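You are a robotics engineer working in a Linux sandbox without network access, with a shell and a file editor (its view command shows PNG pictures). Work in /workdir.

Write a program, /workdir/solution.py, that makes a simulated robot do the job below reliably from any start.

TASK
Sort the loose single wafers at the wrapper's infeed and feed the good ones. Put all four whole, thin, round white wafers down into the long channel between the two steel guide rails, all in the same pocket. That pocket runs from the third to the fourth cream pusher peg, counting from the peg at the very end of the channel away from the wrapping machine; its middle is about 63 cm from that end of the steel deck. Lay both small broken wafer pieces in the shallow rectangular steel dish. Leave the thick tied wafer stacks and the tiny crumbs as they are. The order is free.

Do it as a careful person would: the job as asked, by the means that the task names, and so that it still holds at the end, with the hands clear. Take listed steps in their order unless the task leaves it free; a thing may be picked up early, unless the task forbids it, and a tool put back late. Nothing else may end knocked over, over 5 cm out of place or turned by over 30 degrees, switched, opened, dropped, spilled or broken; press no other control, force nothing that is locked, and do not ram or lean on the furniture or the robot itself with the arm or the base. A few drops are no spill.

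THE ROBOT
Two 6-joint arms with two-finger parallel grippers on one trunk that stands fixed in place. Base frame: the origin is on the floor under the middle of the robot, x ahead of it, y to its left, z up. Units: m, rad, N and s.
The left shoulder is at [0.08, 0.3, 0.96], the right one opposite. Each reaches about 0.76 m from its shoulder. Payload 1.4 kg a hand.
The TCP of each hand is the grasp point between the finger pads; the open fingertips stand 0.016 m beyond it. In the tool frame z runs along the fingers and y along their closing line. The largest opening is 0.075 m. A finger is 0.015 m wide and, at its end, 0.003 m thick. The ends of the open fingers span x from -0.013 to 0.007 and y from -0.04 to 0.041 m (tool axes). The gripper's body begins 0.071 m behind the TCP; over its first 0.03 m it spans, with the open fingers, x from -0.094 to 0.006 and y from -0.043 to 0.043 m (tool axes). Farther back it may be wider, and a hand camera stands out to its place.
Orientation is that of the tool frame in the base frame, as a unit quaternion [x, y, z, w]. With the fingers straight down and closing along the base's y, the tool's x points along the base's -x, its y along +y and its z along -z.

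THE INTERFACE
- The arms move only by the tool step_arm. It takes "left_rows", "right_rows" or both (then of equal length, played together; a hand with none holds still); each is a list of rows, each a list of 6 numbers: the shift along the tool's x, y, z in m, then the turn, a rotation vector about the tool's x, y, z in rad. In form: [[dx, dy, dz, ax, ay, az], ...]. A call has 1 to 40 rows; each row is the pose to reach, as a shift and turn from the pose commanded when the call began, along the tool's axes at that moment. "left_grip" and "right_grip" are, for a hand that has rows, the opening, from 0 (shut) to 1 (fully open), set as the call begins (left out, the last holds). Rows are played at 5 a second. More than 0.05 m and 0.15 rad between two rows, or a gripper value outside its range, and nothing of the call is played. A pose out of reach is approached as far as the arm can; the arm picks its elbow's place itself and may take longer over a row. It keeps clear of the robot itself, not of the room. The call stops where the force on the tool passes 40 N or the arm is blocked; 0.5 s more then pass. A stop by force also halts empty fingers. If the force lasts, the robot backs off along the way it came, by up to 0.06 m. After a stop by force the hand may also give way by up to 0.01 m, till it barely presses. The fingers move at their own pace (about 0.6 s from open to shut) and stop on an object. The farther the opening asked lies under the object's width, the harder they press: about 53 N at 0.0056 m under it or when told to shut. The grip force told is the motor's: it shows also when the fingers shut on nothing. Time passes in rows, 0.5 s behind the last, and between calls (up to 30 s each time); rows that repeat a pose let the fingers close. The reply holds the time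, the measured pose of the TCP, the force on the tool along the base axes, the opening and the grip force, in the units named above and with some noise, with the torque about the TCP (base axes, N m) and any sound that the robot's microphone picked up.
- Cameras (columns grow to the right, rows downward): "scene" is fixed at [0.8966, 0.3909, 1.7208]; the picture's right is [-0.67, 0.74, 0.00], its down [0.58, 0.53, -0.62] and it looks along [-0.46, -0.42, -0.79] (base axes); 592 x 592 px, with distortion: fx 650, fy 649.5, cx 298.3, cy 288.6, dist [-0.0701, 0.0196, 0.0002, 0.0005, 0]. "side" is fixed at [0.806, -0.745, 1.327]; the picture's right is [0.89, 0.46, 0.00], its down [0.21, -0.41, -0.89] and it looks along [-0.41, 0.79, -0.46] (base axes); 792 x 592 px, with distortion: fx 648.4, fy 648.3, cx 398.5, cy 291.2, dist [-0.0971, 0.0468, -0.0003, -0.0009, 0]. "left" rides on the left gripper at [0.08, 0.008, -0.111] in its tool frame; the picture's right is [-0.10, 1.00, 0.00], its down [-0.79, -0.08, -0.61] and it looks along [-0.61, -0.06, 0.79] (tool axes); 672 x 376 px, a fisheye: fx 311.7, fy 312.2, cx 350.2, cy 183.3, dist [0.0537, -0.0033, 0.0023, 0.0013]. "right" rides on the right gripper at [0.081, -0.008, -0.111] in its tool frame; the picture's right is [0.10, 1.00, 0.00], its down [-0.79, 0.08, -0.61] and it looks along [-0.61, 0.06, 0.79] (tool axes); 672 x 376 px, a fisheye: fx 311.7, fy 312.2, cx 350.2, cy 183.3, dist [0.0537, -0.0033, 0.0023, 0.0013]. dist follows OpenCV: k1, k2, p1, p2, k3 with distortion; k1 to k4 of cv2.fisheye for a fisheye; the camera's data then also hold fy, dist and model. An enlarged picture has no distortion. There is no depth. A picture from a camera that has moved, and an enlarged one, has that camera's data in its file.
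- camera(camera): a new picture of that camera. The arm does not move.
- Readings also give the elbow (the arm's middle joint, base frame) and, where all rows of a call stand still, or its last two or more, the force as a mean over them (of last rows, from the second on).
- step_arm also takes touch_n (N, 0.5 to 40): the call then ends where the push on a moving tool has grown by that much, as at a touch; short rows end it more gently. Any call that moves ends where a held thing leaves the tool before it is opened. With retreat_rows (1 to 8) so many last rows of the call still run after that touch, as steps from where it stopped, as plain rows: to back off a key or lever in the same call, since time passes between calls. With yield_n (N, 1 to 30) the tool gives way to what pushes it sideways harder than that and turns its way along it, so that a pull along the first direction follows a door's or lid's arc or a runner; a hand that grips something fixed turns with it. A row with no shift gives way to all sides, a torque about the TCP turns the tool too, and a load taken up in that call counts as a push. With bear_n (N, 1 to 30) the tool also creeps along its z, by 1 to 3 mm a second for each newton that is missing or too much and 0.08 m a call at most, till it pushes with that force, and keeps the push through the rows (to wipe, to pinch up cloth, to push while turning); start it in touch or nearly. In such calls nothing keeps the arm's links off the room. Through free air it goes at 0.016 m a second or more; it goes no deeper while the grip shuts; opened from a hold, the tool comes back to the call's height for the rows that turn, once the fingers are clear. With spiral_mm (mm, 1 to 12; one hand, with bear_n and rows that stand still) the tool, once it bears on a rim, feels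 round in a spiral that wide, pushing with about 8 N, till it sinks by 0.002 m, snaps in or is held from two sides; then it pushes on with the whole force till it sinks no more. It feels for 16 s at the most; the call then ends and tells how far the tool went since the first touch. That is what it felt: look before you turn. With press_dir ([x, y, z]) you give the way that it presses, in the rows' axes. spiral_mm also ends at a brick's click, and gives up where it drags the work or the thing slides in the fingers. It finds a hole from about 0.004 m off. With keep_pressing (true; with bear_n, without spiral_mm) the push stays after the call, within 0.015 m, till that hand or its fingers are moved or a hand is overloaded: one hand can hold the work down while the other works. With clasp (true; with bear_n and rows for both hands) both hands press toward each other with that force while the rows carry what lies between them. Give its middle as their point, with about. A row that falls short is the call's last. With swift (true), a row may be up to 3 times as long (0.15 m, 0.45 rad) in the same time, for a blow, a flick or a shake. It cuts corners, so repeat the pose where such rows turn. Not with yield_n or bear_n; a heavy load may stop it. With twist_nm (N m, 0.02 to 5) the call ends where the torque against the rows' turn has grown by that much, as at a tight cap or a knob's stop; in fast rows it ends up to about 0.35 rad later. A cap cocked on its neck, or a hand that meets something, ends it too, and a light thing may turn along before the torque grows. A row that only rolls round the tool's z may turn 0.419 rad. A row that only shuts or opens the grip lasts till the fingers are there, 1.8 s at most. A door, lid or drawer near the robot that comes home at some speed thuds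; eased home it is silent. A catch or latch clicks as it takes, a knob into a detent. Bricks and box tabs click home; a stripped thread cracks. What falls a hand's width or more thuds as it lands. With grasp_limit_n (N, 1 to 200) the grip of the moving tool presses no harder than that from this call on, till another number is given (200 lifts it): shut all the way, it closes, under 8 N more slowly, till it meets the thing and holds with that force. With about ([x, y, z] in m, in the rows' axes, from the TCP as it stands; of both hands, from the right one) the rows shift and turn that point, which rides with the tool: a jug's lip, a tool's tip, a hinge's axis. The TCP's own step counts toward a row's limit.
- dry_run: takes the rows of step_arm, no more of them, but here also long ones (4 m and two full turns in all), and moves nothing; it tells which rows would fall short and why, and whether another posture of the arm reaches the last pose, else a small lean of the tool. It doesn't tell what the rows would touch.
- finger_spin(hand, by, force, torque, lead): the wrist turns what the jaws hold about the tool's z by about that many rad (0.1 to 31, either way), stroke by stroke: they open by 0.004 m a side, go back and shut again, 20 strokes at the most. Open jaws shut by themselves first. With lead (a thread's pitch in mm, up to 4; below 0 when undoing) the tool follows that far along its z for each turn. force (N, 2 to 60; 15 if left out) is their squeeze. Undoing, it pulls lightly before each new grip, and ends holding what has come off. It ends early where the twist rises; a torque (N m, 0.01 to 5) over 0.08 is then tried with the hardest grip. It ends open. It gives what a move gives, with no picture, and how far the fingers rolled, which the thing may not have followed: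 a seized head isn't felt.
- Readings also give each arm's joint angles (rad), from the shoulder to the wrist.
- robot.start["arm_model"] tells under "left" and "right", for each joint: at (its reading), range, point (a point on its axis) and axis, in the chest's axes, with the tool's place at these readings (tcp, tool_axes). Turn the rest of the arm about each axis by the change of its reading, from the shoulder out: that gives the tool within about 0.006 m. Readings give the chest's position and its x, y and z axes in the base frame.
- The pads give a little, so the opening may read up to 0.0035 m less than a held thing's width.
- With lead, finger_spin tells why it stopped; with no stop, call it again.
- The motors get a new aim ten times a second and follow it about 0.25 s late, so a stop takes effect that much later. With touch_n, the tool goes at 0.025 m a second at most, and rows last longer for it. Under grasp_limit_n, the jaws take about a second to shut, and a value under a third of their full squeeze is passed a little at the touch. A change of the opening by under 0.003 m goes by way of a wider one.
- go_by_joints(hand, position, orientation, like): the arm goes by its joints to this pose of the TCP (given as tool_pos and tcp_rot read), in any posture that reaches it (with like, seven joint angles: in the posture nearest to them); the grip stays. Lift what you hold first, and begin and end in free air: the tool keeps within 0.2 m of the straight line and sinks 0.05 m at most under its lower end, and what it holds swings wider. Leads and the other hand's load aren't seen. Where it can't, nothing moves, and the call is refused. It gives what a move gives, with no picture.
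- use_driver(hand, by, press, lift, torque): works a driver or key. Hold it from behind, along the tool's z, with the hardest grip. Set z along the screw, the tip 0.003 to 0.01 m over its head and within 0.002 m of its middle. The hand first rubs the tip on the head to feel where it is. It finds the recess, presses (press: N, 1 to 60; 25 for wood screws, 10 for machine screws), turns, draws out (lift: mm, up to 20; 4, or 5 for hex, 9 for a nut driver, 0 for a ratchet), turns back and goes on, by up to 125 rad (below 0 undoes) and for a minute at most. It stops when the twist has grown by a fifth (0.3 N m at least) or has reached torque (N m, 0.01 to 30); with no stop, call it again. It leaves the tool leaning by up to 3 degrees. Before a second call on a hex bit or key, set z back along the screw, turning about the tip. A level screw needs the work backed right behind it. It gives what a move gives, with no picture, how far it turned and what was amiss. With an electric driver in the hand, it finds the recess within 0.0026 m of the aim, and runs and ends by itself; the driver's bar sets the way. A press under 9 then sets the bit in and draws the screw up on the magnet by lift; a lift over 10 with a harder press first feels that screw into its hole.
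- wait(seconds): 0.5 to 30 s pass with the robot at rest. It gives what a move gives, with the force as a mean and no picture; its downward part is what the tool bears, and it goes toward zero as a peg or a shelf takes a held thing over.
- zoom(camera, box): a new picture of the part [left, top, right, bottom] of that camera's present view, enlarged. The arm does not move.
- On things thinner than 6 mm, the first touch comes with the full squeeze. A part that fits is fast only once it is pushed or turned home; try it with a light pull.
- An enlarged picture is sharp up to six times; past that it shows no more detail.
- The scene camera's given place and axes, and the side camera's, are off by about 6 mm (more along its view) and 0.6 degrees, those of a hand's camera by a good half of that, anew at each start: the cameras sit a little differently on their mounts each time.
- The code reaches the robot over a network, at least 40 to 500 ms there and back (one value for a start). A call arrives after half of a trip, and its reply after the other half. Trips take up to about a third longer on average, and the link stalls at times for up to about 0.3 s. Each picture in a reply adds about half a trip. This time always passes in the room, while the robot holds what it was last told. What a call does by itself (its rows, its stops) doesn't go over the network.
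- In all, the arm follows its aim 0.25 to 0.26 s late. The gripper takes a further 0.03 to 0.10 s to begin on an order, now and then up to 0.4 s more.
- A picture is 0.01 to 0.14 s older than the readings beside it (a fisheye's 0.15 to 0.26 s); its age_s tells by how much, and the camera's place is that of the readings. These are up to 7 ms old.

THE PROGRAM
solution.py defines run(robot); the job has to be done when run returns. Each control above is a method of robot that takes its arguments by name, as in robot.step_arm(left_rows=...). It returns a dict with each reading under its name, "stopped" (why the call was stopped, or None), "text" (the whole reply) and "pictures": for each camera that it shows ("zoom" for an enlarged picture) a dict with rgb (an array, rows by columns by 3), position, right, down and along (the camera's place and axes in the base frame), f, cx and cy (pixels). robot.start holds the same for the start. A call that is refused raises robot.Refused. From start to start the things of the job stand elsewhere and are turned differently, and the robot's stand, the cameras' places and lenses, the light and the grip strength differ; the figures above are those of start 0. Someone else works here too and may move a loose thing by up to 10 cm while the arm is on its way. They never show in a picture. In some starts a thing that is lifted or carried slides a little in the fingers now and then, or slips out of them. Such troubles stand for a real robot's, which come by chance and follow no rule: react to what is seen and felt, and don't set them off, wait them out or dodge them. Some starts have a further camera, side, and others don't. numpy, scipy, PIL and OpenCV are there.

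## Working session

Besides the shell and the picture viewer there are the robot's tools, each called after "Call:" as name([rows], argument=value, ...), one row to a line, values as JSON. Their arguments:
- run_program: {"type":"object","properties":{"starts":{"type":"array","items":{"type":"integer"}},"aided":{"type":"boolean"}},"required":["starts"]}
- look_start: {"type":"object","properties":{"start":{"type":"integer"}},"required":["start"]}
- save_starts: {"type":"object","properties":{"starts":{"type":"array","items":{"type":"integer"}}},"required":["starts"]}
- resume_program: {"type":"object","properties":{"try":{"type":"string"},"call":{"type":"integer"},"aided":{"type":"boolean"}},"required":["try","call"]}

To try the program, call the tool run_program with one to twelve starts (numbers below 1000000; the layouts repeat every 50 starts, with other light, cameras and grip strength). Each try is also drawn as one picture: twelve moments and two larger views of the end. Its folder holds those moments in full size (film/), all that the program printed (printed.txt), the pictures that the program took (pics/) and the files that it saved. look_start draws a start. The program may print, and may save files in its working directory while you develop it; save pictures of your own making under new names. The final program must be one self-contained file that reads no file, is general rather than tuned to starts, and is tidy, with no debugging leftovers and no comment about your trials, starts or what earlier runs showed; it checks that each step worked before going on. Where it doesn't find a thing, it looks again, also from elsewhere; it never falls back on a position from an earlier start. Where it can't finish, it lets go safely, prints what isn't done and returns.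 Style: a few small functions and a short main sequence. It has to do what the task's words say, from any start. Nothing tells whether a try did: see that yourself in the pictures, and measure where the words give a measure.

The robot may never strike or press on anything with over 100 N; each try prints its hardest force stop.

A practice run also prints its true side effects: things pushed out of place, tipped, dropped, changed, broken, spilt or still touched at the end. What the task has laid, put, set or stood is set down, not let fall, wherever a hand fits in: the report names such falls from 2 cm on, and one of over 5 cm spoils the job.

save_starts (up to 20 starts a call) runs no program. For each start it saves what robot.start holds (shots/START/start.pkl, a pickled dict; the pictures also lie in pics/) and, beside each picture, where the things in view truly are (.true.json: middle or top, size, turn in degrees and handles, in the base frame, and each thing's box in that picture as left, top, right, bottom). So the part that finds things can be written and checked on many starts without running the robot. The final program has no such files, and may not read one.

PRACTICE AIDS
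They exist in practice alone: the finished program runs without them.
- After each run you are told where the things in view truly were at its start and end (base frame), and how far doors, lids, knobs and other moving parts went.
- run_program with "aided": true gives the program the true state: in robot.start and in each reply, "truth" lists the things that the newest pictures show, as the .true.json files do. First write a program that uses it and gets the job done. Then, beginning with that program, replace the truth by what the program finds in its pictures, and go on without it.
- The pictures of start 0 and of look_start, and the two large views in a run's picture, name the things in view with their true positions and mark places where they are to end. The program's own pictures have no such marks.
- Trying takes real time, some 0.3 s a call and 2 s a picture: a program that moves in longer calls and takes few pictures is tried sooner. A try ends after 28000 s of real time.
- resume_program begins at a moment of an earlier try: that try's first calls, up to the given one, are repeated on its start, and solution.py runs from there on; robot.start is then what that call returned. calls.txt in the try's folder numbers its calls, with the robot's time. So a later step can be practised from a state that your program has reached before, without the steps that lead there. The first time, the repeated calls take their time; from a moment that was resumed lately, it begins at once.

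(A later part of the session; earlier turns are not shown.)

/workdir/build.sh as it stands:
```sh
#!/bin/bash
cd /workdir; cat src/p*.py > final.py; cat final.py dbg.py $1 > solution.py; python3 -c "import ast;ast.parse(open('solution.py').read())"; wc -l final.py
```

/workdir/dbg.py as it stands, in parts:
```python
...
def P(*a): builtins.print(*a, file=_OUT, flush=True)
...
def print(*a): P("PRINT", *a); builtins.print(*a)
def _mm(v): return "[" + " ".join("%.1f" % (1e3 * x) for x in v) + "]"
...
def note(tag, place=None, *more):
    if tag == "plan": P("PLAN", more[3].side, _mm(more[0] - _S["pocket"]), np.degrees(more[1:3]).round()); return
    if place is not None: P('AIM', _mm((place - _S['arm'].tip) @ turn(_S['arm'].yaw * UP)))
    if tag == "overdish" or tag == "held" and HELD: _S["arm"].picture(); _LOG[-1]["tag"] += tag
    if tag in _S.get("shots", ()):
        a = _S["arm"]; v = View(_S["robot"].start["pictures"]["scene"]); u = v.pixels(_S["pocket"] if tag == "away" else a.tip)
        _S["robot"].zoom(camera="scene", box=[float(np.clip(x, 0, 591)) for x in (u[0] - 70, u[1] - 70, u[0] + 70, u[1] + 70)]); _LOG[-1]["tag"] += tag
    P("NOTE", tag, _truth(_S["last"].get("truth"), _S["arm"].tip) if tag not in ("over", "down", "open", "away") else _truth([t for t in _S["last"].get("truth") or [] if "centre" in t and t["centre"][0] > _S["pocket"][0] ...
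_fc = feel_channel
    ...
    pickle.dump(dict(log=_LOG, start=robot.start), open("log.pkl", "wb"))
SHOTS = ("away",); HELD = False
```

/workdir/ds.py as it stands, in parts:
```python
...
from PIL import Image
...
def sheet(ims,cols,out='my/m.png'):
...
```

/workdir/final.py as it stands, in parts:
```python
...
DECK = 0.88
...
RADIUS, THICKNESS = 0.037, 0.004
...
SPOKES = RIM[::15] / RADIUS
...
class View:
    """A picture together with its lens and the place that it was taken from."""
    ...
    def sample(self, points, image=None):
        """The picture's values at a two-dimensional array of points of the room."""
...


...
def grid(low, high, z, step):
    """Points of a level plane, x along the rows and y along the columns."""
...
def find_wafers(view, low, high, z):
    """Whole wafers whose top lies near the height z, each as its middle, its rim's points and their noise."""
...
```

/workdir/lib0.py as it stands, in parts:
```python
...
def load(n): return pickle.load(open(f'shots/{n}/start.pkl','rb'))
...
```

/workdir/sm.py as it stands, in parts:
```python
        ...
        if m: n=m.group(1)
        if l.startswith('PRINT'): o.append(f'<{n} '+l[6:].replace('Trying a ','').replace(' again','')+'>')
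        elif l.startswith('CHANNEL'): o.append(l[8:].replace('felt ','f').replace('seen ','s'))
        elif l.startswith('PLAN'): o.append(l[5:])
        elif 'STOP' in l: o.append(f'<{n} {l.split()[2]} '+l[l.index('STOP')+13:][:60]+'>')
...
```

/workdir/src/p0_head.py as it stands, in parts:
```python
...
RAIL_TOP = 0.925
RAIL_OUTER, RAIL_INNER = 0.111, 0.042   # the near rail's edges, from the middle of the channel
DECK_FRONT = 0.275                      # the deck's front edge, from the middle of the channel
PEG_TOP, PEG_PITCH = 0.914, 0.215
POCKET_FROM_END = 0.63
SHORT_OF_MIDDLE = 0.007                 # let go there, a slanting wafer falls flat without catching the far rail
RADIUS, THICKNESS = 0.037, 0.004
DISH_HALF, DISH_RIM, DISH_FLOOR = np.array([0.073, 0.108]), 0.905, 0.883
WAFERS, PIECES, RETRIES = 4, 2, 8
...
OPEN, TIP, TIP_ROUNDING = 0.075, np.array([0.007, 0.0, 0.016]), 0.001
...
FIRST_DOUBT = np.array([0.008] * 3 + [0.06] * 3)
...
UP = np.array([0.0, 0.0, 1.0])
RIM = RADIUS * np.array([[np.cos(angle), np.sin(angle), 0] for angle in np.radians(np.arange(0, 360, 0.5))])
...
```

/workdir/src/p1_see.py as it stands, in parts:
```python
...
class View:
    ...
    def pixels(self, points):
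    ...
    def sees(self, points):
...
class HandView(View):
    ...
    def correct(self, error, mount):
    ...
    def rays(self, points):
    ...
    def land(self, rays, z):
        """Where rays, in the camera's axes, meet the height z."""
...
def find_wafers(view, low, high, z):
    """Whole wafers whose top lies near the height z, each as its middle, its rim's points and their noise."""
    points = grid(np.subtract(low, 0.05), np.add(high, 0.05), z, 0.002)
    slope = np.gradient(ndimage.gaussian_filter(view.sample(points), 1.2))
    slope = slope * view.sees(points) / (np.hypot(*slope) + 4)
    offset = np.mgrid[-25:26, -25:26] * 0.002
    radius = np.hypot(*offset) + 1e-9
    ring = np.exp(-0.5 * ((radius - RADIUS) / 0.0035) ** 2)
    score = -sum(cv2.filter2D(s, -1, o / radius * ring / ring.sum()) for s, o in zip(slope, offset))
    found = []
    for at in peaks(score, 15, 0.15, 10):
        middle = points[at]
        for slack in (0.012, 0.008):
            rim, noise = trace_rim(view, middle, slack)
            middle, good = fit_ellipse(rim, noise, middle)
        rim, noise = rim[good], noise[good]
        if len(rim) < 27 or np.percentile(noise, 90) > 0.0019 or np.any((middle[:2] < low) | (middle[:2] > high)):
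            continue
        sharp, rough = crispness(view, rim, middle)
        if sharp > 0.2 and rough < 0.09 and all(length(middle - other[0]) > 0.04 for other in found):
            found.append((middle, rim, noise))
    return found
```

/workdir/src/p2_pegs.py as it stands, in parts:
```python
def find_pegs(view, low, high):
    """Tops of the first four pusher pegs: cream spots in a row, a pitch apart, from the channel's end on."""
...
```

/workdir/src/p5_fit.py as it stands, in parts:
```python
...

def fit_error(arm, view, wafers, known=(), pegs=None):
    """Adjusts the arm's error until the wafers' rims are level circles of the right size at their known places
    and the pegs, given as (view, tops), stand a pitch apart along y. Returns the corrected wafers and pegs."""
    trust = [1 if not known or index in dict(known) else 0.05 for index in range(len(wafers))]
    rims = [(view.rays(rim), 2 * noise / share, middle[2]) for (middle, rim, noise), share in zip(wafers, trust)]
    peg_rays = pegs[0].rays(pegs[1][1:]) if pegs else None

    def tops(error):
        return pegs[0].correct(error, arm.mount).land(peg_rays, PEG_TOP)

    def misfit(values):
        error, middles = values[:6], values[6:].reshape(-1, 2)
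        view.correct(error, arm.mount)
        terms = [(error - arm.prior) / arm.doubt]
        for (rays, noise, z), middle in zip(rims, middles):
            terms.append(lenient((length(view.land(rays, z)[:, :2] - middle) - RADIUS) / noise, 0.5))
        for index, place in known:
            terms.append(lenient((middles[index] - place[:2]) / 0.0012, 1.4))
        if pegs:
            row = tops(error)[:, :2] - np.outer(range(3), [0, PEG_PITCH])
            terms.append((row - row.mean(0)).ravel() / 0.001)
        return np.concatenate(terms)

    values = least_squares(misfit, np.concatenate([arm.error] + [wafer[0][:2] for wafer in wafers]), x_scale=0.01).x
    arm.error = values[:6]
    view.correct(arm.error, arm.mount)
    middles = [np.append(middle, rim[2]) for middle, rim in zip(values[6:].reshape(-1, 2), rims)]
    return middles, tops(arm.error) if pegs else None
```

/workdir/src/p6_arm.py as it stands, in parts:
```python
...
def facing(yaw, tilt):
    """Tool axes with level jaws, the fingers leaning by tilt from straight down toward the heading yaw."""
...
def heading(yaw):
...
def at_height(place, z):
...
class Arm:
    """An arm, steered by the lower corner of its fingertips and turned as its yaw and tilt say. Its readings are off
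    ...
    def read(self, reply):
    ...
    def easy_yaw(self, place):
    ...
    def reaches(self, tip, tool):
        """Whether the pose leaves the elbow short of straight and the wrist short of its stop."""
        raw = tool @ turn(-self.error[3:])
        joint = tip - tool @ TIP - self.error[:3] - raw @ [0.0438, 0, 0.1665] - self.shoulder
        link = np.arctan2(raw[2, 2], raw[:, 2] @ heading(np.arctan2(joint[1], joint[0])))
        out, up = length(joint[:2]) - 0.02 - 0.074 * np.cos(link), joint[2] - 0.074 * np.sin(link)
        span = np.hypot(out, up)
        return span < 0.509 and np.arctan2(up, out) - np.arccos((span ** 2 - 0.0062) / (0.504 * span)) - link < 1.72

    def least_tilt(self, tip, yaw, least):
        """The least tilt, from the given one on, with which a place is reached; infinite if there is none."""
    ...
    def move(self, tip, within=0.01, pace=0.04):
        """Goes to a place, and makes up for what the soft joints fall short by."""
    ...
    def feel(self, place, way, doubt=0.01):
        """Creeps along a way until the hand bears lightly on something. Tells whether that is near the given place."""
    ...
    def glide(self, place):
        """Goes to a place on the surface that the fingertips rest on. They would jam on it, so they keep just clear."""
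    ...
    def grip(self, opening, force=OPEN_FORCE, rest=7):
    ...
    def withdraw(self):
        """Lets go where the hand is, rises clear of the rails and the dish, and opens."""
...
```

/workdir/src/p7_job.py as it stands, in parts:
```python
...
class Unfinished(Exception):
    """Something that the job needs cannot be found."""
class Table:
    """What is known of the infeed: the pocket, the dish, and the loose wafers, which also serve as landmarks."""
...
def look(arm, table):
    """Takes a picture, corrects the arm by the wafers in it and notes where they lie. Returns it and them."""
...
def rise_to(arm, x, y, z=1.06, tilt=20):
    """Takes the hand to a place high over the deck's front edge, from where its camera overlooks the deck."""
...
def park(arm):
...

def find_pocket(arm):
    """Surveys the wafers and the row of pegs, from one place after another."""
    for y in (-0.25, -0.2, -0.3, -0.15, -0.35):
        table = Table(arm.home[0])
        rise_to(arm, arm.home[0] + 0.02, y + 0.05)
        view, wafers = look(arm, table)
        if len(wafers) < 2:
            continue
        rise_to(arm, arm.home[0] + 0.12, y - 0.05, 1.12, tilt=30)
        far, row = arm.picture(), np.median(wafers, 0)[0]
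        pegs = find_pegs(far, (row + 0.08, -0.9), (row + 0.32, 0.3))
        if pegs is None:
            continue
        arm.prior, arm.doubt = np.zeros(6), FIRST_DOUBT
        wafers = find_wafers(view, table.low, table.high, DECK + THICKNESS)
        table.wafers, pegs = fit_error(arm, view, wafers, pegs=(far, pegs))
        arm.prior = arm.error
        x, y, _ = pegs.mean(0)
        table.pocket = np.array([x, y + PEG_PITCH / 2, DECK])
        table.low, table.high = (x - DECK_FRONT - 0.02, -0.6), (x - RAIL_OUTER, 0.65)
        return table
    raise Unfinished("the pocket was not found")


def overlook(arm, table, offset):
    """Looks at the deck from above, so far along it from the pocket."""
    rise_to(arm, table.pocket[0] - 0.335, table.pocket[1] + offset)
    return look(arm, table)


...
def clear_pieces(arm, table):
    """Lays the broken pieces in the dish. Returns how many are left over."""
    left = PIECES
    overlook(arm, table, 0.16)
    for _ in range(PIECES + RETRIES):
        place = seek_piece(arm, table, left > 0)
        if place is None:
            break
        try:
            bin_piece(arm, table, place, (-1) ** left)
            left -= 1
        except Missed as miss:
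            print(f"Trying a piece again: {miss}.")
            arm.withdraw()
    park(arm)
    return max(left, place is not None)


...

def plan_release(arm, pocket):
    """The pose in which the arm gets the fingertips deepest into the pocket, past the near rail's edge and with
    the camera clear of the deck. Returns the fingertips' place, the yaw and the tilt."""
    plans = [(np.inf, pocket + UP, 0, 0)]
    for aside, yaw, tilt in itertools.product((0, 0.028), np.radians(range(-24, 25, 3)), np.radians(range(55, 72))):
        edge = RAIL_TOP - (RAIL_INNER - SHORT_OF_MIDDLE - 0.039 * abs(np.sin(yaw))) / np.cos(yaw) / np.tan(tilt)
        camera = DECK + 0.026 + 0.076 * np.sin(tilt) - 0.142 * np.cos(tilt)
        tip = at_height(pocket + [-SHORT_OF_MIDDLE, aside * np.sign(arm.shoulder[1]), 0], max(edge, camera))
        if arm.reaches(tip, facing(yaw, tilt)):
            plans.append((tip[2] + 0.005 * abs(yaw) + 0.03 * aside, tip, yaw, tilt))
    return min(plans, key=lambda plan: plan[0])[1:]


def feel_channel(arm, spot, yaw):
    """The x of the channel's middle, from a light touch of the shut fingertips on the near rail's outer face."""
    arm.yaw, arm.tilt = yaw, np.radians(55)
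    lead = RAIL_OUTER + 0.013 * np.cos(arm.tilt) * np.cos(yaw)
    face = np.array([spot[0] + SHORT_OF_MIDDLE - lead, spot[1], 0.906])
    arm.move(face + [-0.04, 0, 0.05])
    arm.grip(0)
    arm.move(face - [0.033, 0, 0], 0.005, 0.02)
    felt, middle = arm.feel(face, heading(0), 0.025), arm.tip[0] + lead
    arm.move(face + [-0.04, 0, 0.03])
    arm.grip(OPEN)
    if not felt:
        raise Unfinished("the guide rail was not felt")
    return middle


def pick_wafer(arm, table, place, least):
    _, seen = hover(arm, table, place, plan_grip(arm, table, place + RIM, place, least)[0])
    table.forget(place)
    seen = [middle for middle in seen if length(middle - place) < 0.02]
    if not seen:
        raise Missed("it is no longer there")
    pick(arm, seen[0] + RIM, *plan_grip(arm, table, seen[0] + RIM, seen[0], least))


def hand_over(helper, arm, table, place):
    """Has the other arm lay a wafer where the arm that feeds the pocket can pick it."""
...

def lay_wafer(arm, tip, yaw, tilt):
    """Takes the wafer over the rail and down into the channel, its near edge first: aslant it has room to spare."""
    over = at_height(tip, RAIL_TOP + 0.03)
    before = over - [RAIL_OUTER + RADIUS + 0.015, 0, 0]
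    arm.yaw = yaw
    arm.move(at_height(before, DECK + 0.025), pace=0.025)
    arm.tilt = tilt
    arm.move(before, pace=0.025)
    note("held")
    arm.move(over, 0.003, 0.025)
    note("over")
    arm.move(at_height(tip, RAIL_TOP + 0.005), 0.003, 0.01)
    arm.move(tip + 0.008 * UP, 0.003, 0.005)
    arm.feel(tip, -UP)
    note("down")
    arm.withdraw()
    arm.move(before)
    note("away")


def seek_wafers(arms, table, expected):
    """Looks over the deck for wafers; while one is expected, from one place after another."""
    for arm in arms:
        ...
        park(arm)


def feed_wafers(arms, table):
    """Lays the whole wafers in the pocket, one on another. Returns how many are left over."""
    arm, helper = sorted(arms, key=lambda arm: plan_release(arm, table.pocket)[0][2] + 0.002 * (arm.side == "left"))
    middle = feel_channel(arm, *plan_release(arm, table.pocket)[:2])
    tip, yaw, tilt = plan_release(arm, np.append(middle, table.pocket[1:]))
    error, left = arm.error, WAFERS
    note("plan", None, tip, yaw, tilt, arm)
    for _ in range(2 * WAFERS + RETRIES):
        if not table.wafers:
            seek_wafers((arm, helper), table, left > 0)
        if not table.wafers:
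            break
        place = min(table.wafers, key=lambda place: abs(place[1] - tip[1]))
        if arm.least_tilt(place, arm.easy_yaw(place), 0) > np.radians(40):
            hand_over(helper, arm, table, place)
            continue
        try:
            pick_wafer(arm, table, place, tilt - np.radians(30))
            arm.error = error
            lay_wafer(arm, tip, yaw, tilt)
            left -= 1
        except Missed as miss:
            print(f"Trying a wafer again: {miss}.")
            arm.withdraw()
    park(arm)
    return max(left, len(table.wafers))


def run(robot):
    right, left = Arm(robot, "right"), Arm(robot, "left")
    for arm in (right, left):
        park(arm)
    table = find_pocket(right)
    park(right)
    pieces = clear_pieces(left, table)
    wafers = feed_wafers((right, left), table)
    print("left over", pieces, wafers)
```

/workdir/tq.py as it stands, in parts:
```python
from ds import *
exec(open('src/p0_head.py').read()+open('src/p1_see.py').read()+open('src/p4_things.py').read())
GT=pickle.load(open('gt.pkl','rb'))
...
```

```bash
cd /workdir && grep -l "left the fingers\|left the tool" runs/*/out.txt; for f in $(grep -l "left the fingers" runs/02[3-9]*/out.txt runs/03*/out.txt); do echo $f; grep -B3 "left the fingers" $f | cut -c1-190; done | head -60; ls runs/031_start13; ls runs | wc -l
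```

```text
runs/020_start24/out.txt
runs/023_start4/out.txt
runs/023_start6/out.txt
runs/024_start6/out.txt
runs/029_start1/out.txt
runs/029_start8/out.txt
runs/029_start9/out.txt
runs/031_start14/out.txt
runs/023_start6/out.txt
NOTE pinch b[-1.7 -1.3 1.1] t0 tip [614.7 154.3 880.9] w52.7
304 l grip<hold by[0 0 0] [615.1 156.4 880.7] y0 t34 r0.4 w31.2 F[-2 0 3] b[-2.1 -0.4 1.3] t0  
305 l move<pick by[0 0 20] [614.5 153.6 887.9] y0 t33 r-0.2 w11.1 F[14 -4 2] b[-1.5 5.4 -5.9] t0 STOP stopped in row 4 (left hand): the held thing left the tool; the commanded pose is now th
PRINT Trying a piece again: it left the fingers.
runs/024_start6/out.txt
NOTE pinch b[-1.0 6.0 1.3] t0 tip [545.0 33.0 880.7] w51.4
47 l grip<hold by[0 0 0] [546.9 31.5 880.4] y18 t34 r-1.4 w28.3 F[-1 1 1] b[-1.9 5.5 1.6] t0  
48 l move<pick by[0 0 20] [545.6 32.2 881.8] y18 t34 r-0.7 w17.7 F[6 -5 1] b[12.4 8.8 0.2] t0 STOP stopped in row 3 (left hand): the held thing left the tool; the commanded pose is now the m
PRINT FAIL 6 it left the fingers
runs/029_start1/out.txt
264 r move<lay_wafer by[23 135 5] [478.5 -86.0 914.8] y0 t26 r0.5 w72.3 F[-5 -3 -2] s[4.5 -6.0 0.2] t1  
265 r move<lay_wafer by[0 2 -10] [478.7 -85.5 904.2] y-0 t25 r-0.2 w72.3 F[-4 -2 -2] s[4.3 -6.5 0.8] t0  
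266 r move<lay_wafer by[-9 1 48] [480.9 -80.4 948.5] y-0 t55 r-0.2 w65.2 F[0 -1 -1]  STOP stopped in row 7 (right hand): the held thing left the tool; the commanded pose is now the measured 
PRINT Trying a wafer again: it left the fingers.
--
NOTE lift s[6.3 -0.4 -1.0] t1 tip [482.7 -86.6 903.0] w72.2
355 r move<lay_wafer by[-8 0 2] [482.1 -83.0 902.1] y0 t25 r0.1 w72.2 F[4 1 0] s[4.9 -6.0 -0.1] t1  
356 r move<lay_wafer by[-13 -1 50] [476.8 -86.1 952.6] y-1 t54 r0.0 w66.1 F[-2 -2 -2]  STOP stopped in row 7 (right hand): the held thing left the tool; the commanded pose is now the measure
PRINT Trying a wafer again: it left the fingers.
runs/029_start8/out.txt
WIDTH 31.3
20 l grip<hold by[0 0 0] [470.3 154.5 881.3] y-10 t19 r-0.1 w30.1 F[0 -1 4] b[-11.3 2.5 0.7] t0  
21 l move<pick by[0 0 20] [467.6 154.7 889.7] y-10 t17 r-0.1 w23.2 F[3 0 1] b[-27.6 10.3 -7.7] t0 STOP stopped in row 4 (left hand): the held thing left the tool; the commanded pose is now t
PRINT Trying a piece again: it left the fingers.
runs/029_start9/out.txt
359 r move<lay_wafer by[163 0 -1] [740.7 -103.6 970.1] y0 t64 r0.5 w72.1 F[-11 -3 -2] s[3.3 -0.4 -13.1] t33  
360 r move<lay_wafer by[1 -3 -15] [741.9 -103.4 969.2] y-0 t64 r0.4 w66.5 F[5 2 2]  STOP stopped in row 1 (right hand): the held thing left the tool; the commanded pose is now the measured o
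361 r move<lay_wafer by[0 -3 -14] [740.9 -104.9 964.2] y0 t63 r0.2 w65.5 F[-9 -3 -1]   
PRINT Trying a wafer again: it left the fingers.
calls.txt
film
film.png
log.pkl
out.txt
pics
printed.txt
solution.py
76
```

```bash
cd /workdir && cat > tV.py <<'E'
from ds import *
import sys
def note(*a): pass
exec(''.join(open(f).read() for f in sorted(glob.glob('src/p*.py'))))
ims=[]
for d in sorted(sum([glob.glob(f'runs/{r}_*') for r in sys.argv[1:]],[])):
    L=pickle.load(open(d+'/log.pkl','rb')); T=np.array([t['top'] for t in L['start']['truth'] if t['name']=='tail feed pocket'][0]); o=[]
    E=[e for e in L['log'] if e['tag'].endswith('away')]
    for k,e in enumerate(E):
        v=View(e['pic']); w=find_wafers(v,T[:2]-[.04,.08],T[:2]+[.04,.08],DECK+THICKNESS*(k+1))
        o.append(' '.join('%s n%d'%(((x[0]-T)[:2]*1e3).round(),len(x[1])) for x in w) or '-')
        if k in(0,len(E)-1): ims.append(v.sample(grid(T[:2]-.13,T[:2]+.13,DECK+THICKNESS*(k+1),.001),v.rgb))
    print(d[5:],' | '.join(o))
sheet(ims,6)
E
python3 tV.py 031
```

```text
031_start11 - | - | - | -
031_start12 - | - | -
031_start13 - | [-1.  4.] n27 | - | -
031_start14 - | - | [ 0. -3.] n27 | -
031_start15 - | - | - | -
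031_start16 - | - | - | -
031_start17 - | - | - | -
031_start18 - | - | - | -
031_start19 - | - | - | -
031_start24 - | - | [-15. -14.] n32 | [-12. -13.] n32
```

View /workdir/my/m.png

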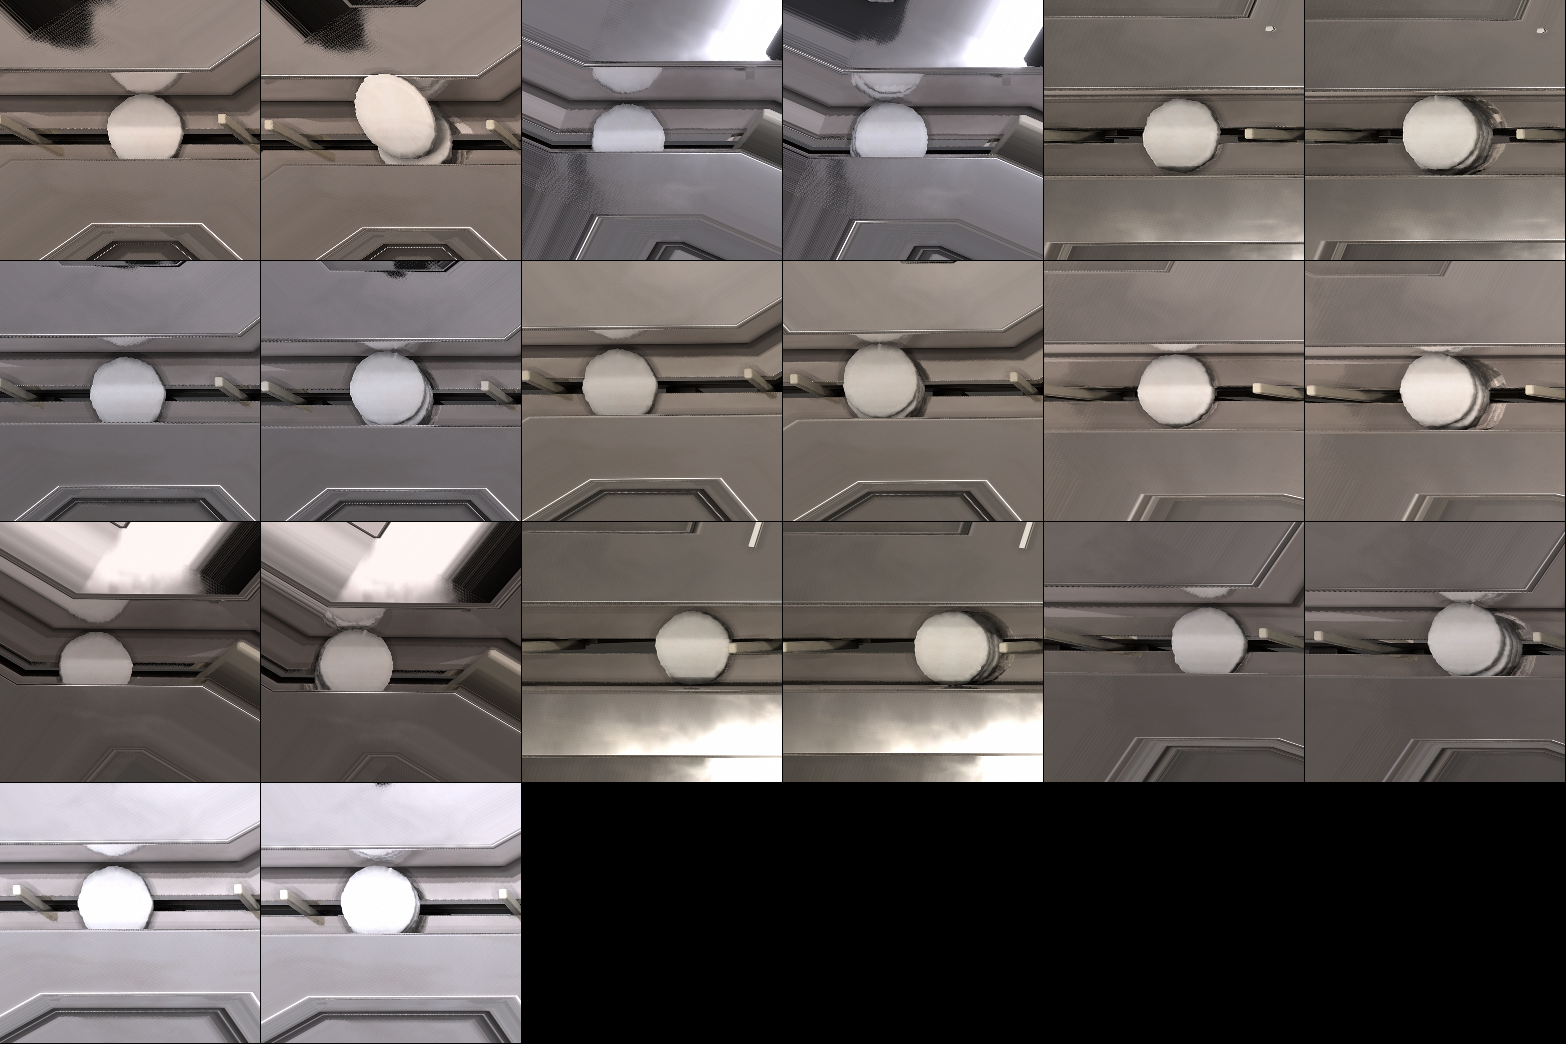

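```bash
cd /workdir && cat > tV.py <<'E'
from ds import *
import sys
def note(*a): pass
exec(''.join(open(f).read() for f in sorted(glob.glob('src/p*.py'))))
def sc(v,c,g):
    m=grid(c[:2]-[.03,.07],c[:2]+[.03,.07],c[2],.001).reshape(-1,1,3)
    i,o=(v.sample(m+(RADIUS+s*g)*SPOKES) for s in(-1,1))
    s=((i-o)/(i+10)>.12).mean(1); k=s.argmax(); return s[k],m[k,0]
for d in sorted(sum([glob.glob(f'runs/{r}_*') for r in sys.argv[1:]],[])):
    L=pickle.load(open(d+'/log.pkl','rb')); T=np.array([t['top'] for t in L['start']['truth'] if t['name']=='tail feed pocket'][0]); o=[]
    E=[e for e in L['log'] if e['tag'].endswith('away')]
    o.append('empty %.2f'%sc(View(L['start']['pictures']['scene']),T,.0015)[0])
    for k,e in enumerate(E):
        v=View(e['pic']); c=at_height(T,DECK+THICKNESS*(k+1)); o.append('%.2f %.2f'%(sc(v,c,.001)[0],sc(v,c,.0015)[0]))
    print(d[5:],' | '.join(o))
E
python3 tV.py 030 031
```

```text
030_start1 empty 0.25 | 0.75 0.83 | 0.83 0.96 | 0.96 0.94 | 0.92 0.94
030_start10 empty 0.29 | 0.90 0.96 | 0.85 0.92 | 0.92 0.92 | 0.90 0.88
030_start3 empty 0.29 | 0.56 0.58 | 0.54 0.65 | 0.60 0.67 | 0.71 0.73
030_start9 empty 0.29 | 0.79 0.92 | 0.83 0.92 | 0.94 0.94 | 0.88 0.96
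031_start11 empty 0.31 | 0.71 0.73 | 0.65 0.75 | 0.71 0.75 | 0.42 0.48
031_start12 empty 0.33 | 0.52 0.58 | 0.60 0.65 | 0.52 0.62
031_start13 empty 0.23 | 0.73 0.81 | 0.92 0.96 | 1.00 1.00 | 0.92 0.98
031_start14 empty 0.29 | 0.71 0.77 | 0.85 0.94 | 0.83 0.96 | 0.90 0.88
031_start15 empty 0.27 | 0.69 0.75 | 0.75 0.83 | 0.81 0.81 | 0.88 0.88
031_start16 empty 0.25 | 0.79 0.81 | 0.77 0.88 | 0.90 0.88 | 0.83 0.90
031_start17 empty 0.27 | 0.54 0.62 | 0.60 0.69 | 0.69 0.69 | 0.69 0.73
031_start18 empty 0.23 | 0.81 0.94 | 0.88 0.92 | 0.98 1.00 | 0.94 0.92
031_start19 empty 0.25 | 0.71 0.79 | 0.77 0.85 | 0.79 0.85 | 0.75 0.83
031_start24 empty 0.29 | 0.69 0.73 | 0.77 0.79 | 0.83 0.90 | 0.81 0.85
```

```bash
cd /workdir && cp -r src my/src_v31 && python3 - <<'E'
import re
def sub(f,a,b,n=1):
    s=open(f).read(); assert s.count(a)>=1,(f,a); open(f,'w').write(s.replace(a,b,n))
sub('src/p0_head.py',"SHORT_OF_MIDDLE = 0.007                 # let go there, a slanting wafer falls flat without catching the far rail\n","")
sub('src/p1_see.py',"""        rim, noise = rim[good], noise[good]
        if len(rim) < 27 or np.percentile(noise, 90) > 0.0019 or np.any((middle[:2] < low) | (middle[:2] > high)):
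""","""        rim, noise, enough = rim[good], noise[good], max(27, 0.66 * view.sees(middle + RADIUS * SPOKES).sum())
        if len(rim) < enough or np.percentile(noise, 90) > 0.0019 or np.any((middle[:2] < low) | (middle[:2] > high)):
""")
# single-picture peg fit
s=open('src/p5_fit.py').read()
s=s.replace("and the pegs, given as (view, tops), stand a pitch apart along y. Returns the corrected wafers and pegs.","and the pegs stand a pitch apart along y. Returns the corrected wafers and pegs.")
s=s.replace("""    peg_rays = pegs[0].rays(pegs[1][1:]) if pegs else None

    def tops(error):
        return pegs[0].correct(error, arm.mount).land(peg_rays, PEG_TOP)
""","""    tops = view.rays(np.reshape(pegs, (-1, 3)))
""").replace("pegs=None","pegs=()").replace("""        if pegs:
            row = tops(error)[:, :2] - np.outer(range(3), [0, PEG_PITCH])""","""        if len(tops):
            row = view.land(tops, PEG_TOP)[:, :2] - np.outer(range(len(tops)), [0, PEG_PITCH])""").replace("return middles, tops(arm.error) if pegs else None","return middles, view.land(tops, PEG_TOP)")
open('src/p5_fit.py','w').write(s)
open('src/p4_things.py','a').write('''def roundness(view, place):
    """The largest share of a level wafer's rim, of as much as the rails leave in view, that shows near a place."""
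    sight = (view.origin - place) * (RAIL_TOP - place[2]) / (view.origin[2] - place[2])
    spokes = SPOKES[np.abs(RADIUS * SPOKES[:, 0] + sight[0]) < RAIL_INNER]
    middles = grid(place[:2] - 0.035, place[:2] + 0.035, place[2], 0.001).reshape(-1, 1, 3)
    inner, outer = (view.sample(middles + (RADIUS + side * 0.0015) * spokes) for side in (-1, 1))
    return np.mean(inner - outer > 0.12 * (inner + 10), 1).max()


''')
sub('src/p6_arm.py',"span < 0.509","span < 0.512")
s=open('src/p7_job.py').read()
a=s.index("def find_pocket"); b=s.index("def overlook")
s=s[:a]+'''def find_pocket(arm):
    """Surveys the wafers and the row of pegs, from one place after another."""
    for y in (-0.22, -0.27, -0.17, -0.32, -0.12, -0.37):
        table = Table(arm.home[0])
        rise_to(arm, arm.home[0] + 0.02, y)
        _, wafers = look(arm, table)
        if not wafers:
            continue
        row = np.median(wafers, 0)[0]
        rise_to(arm, row - 0.13, y, 1.14, tilt=24)
        view, _ = look(arm, table)
        pegs = find_pegs(view, (row + 0.08, -0.9), (row + 0.32, 0.3))
        wafers = find_wafers(view, table.low, table.high, DECK + THICKNESS)
        if pegs is not None and len(wafers) > 1:
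            arm.prior, arm.doubt = np.zeros(6), FIRST_DOUBT
            table.wafers, pegs = fit_error(arm, view, wafers, pegs=pegs[1:])
            arm.prior = arm.error
            x, y, _ = pegs.mean(0)
            table.pocket = np.array([x, y + PEG_PITCH / 2, DECK])
            table.low, table.high = (x - DECK_FRONT - 0.02, -0.6), (x - RAIL_OUTER, 0.65)
            return table
    raise Unfinished("the pocket was not found")


'''+s[b:]
a=s.index("def plan_release"); b=s.index("def pick_wafer")
s=s[:a]+'''def plan_release(arm, pocket):
    """The pose in which the arm gets the fingertips deepest into the pocket, past the near rail's edge and with
    the camera clear of the deck. They stay short of the middle, so that a slanting wafer falls flat without
    catching the far rail. Returns the fingertips' place, the yaw and the tilt."""
    plans = [(np.inf, pocket + UP, 0, 0)]
    yaws, tilts = np.radians(range(-24, 25, 3)), np.radians(range(55, 72))
    for short, aside, yaw, tilt in itertools.product((0.008, 0.016), (0, 0.025, 0.045), yaws, tilts):
        edge = RAIL_TOP - (RAIL_INNER - short - 0.039 * abs(np.sin(yaw))) / np.cos(yaw) / np.tan(tilt)
        camera = DECK + 0.026 + 0.076 * np.sin(tilt) - 0.142 * np.cos(tilt)
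        tip = at_height(pocket + [-short, aside * np.sign(arm.shoulder[1]), 0], max(edge, camera))
        if arm.reaches(tip, facing(yaw, tilt)):
            plans.append((tip[2] + 0.005 * abs(yaw) + 0.05 * aside + 0.3 * short, tip, yaw, tilt))
    return min(plans, key=lambda plan: plan[0])[1:]


def feel_channel(arm, pocket):
    """The pocket's middle as this arm finds it, from a light touch of the shut fingertips on the near rail's face."""
    tip, arm.yaw, _ = plan_release(arm, pocket)
    arm.tilt = np.radians(55)
    lead = RAIL_OUTER + 0.013 * np.cos(arm.tilt) * np.cos(arm.yaw)
    for aside in (0, 0.03, -0.03):
        face = np.array([pocket[0] - lead, tip[1] + aside, 0.906])
        arm.move(face + [-0.04, 0, 0.05])
        arm.grip(0)
        arm.move(face - [0.033, 0, 0], 0.005, 0.02)
        felt, x = arm.feel(face, heading(0), 0.025), arm.tip[0] + lead
        arm.move(face + [-0.04, 0, 0.03])
        arm.grip(OPEN)
        if felt:
            return np.append(x, pocket[1:])
    raise Unfinished("the guide rail was not felt")


'''+s[b:]
a=s.index("def lay_wafer"); b=s.index("def seek_wafers")
s=s[:a]+'''def lay_wafer(arm, pocket, tip, yaw, tilt):
    """Takes the wafer over the rail and down the middle of the channel, its near edge first: aslant it has room to
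    spare. Below the rail's top it is drawn back toward the rail, and let go when the hand can sink no further."""
    over = np.array([pocket[0] + 0.003, tip[1], RAIL_TOP + 0.03])
    before = over - [RAIL_OUTER + RADIUS + 0.025, 0, 0]
    arm.yaw = yaw
    arm.move(at_height(before, DECK + 0.025), pace=0.025)
    arm.tilt = tilt
    arm.move(before, pace=0.025)
    note("held")
    arm.move(over, 0.005, 0.025)
    note("over")
    arm.move(at_height(over, max(RAIL_TOP + 0.005, tip[2] + 0.02)), 0.004, 0.01)
    arm.move(tip + 0.008 * UP, 0.003, 0.005)
    arm.feel(tip, -UP)
    note("down")
    arm.withdraw()
    arm.move(before)
    note("away")


def lies_flat(robot, place):
    """Whether the scene camera shows a wafer lying level in the channel near a place."""
    scene = View(robot.start["pictures"]["scene"])
    around = np.clip(scene.pixels(place + 2.5 * RIM), 0, np.array(scene.grey.shape[::-1]) - 1)
    zoom = robot.zoom(camera="scene", box=[*around.min(0).tolist(), *around.max(0).tolist()])
    note("flat", None, roundness(View(zoom["pictures"]["zoom"]), place))
    return roundness(View(zoom["pictures"]["zoom"]), place) > 0.75


def nudge(arm, pocket, y):
    """Slides the fingertips over the near rail's top, to push off a wafer that leans on its edge."""
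    top = np.array([pocket[0] - 0.075, y, RAIL_TOP])
    arm.move(top + 0.03 * UP)
    arm.grip(0.02)
    arm.move(top + 0.015 * UP, 0.004, 0.008)
    if arm.feel(top, -UP):
        arm.glide(np.array([pocket[0] - 0.028, y, arm.tip[2]]))
    arm.withdraw()
    arm.move(top + [-0.1, 0, 0.03])


'''+s[b:]
a=s.index("def feed_wafers")
s=s[:a]+'''def feed_wafers(arms, table):
    """Lays the whole wafers in the pocket, one on another. Returns how many are not known to lie flat in it."""
    arm, helper = sorted(arms, key=lambda arm: plan_release(arm, table.pocket)[0][2] + 0.002 * (arm.side == "left"))
    overlook(arm, table, 0.1 * np.sign(arm.shoulder[1]) - table.pocket[1])
    # An error in pitch arises at the wrist, so it lifts or lowers the fingertips as they lean further.
    arm.error = leaning = arm.error - [0, 0, 0.09 * arm.error[4], 0, 0, 0]
    pocket = feel_channel(arm, table.pocket)
    tip, yaw, tilt = plan_release(arm, pocket)
    note("plan", None, tip, yaw, tilt, arm, pocket)
    laid, stack = 0, np.array([pocket[0], tip[1], DECK])
    for _ in range(2 * WAFERS + RETRIES):
        arm.error = arm.prior
        if not table.wafers:
            seek_wafers((arm, helper), table, laid < WAFERS)
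        if not table.wafers:
            break
        place = min(table.wafers, key=lambda place: abs(place[1] - tip[1]))
        if arm.least_tilt(place, arm.easy_yaw(place), 0) > np.radians(40):
            hand_over(helper, arm, table, place)
            continue
        try:
            pick_wafer(arm, table, place, tilt - np.radians(30))
            arm.error = leaning
            lay_wafer(arm, pocket, tip, yaw, tilt)
        except Missed as miss:
            print(f"A wafer was missed: {miss}.")
            arm.withdraw()
            if arm.tip[0] < pocket[0] - RAIL_INNER:
                continue
            arm.move(arm.tip - [0.17, 0, 0])
        laid += 1
        if not lies_flat(arm.robot, stack + laid * THICKNESS * UP):
            nudge(arm, pocket, tip[1])
    park(arm)
    return max(WAFERS - laid, len(table.wafers), not lies_flat(arm.robot, stack + laid * THICKNESS * UP))


def let_go(arm):
    """Sets down whatever the hand holds, and takes the hand clear."""
    if arm.load:
        arm.load = 0.0
        arm.feel(at_height(arm.tip, DECK), -UP)
    arm.withdraw()
    park(arm)


def run(robot):
    right, left = arms = Arm(robot, "right"), Arm(robot, "left")
    pieces, wafers = PIECES, WAFERS
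    try:
        park(right)
        park(left)
        table = find_pocket(right)
        park(right)
        pieces = clear_pieces(left, table)
        wafers = feed_wafers(arms, table)
    except (Unfinished, robot.Refused) as trouble:
        print(f"Stopping: {trouble}.")
        for arm in arms:
            let_go(arm)
    if pieces:
        print(f"Not done: {pieces:d} of the broken pieces may not be in the dish.")
    if wafers:
        print(f"Not done: {wafers:d} of the whole wafers may not lie in the pocket.")
    if not pieces and not wafers:
        print("Done: the whole wafers lie in the pocket and the broken pieces in the dish.")
'''
s=s.replace('print(f"Trying a piece again: {miss}.")','print(f"A piece was missed: {miss}.")')
open('src/p7_job.py','w').write(s)
d=open('dbg.py').read()
d=d.replace('''    if tag == "plan": P("PLAN", more[3].side, _mm(more[0] - _S["pocket"]), np.degrees(more[1:3]).round()); return''','''    if tag == "plan": P("PLAN", more[3].side, _mm(more[0] - at_height(more[4], DECK)), np.degrees(more[1:3]).round()); return
    if tag == "flat": P("FLAT %.2f" % more[0]); _LOG[-1]["tag"] += "away"; return''')
d=d.replace('''def feel_channel(arm, spot, yaw):
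    x = _fc(arm, spot, yaw); P("CHANNEL felt %.1f seen %.1f" % (1e3 * x, 1e3 * spot[0] + 7)); return x''','''def feel_channel(arm, pocket):
    x = _fc(arm, pocket); P("CHANNEL felt %.1f seen %.1f y%.0f p%.1f" % (1e3 * x[0], 1e3 * pocket[0], 1e3 * (pocket - _S["pocket"])[1], np.degrees(arm.error[4]))); return x''')
d=d.replace('SHOTS = ("away",)','SHOTS = ()').replace('if tag == "overdish" or tag == "held" and HELD','if tag == "held" and HELD')
open('dbg.py','w').write(d)
m=open('sm.py').read()
m=m.replace(".replace('Trying a ','').replace(' again','')",".replace('A ','').replace(' was missed','').replace('Done: the whole wafers lie in the pocket and the broken pieces in the dish.','Done')").replace("        elif l.startswith('PLAN')","        elif l.startswith('FLAT'): o.append('F'+l[6:])\n        elif l.startswith('PLAN')")
open('sm.py','w').write(m)
E
tail -c 300 src/p4_things.py | cat -A | tail -5; grep -n "^def roundness" -B4 src/p4_things.py; ./build.sh
cat > tV.py <<'E'
from ds import *
import sys
def note(*a): pass
exec(''.join(open(f).read() for f in sorted(glob.glob('src/p*.py'))))
for d in sorted(sum([glob.glob(f'runs/{r}_*') for r in sys.argv[1:]],[])):
    L=pickle.load(open(d+'/log.pkl','rb')); T=np.array([t['top'] for t in L['start']['truth'] if t['name']=='tail feed pocket'][0]); o=[]
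    E=[e for e in L['log'] if e['tag'].endswith('away')]
    o.append('empty %.2f'%roundness(View(L['start']['pictures']['scene']),T))
    for k,e in enumerate(E):
        v=View(e['pic']); c=at_height(T,DECK+THICKNESS*(k+1)); o.append('%.2f'%max(roundness(v,c+[0,y,0]) for y in(-.03,.03)))
    print(d[5:],' | '.join(o))
E
python3 tV.py 030 031
```

```text
    middles = grid(place[:2] - 0.035, place[:2] + 0.035, place[2], 0.001).reshape(-1, 1, 3)$
    inner, outer = (view.sample(middles + (RADIUS + side * 0.0015) * spokes) for side in (-1, 1))$
    return np.mean(inner - outer > 0.12 * (inner + 10), 1).max()$
$
$
59-    score = np.tanh((inner - outer) / 25).mean(1)
60-    return outline + shifts[score.argmax()] if score.max() > 0.35 else None
61-
62-
63:def roundness(view, place):
889 final.py
030_start1 empty 0.25 | 0.83 | 0.96 | 0.94 | 0.94
030_start10 empty 0.27 | 0.96 | 0.92 | 0.92 | 0.88
030_start3 empty 0.35 | 0.90 | 0.91 | 0.94 | 0.97
030_start9 empty 0.31 | 0.97 | 1.00 | 0.98 | 0.95
031_start11 empty 0.42 | 0.97 | 0.91 | 0.97 | 0.57
031_start12 empty 0.45 | 0.97 | 0.97 | 0.97
031_start13 empty 0.23 | 0.81 | 0.96 | 1.00 | 0.98
031_start14 empty 0.32 | 0.95 | 0.97 | 1.00 | 0.98
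031_start15 empty 0.33 | 0.87 | 0.97 | 0.95 | 0.90
031_start16 empty 0.26 | 0.84 | 0.87 | 0.88 | 0.90
031_start17 empty 0.29 | 0.94 | 0.94 | 0.97 | 0.97
031_start18 empty 0.23 | 0.94 | 0.92 | 1.00 | 0.92
031_start19 empty 0.30 | 0.97 | 0.92 | 0.95 | 0.90
031_start24 empty 0.40 | 0.92 | 1.00 | 1.00 | 1.00
```

```bash
cd /workdir && sed -i 's/place) > 0.75/place) > 0.72/' src/p7_job.py && ./build.sh
```

```text
889 final.py
```

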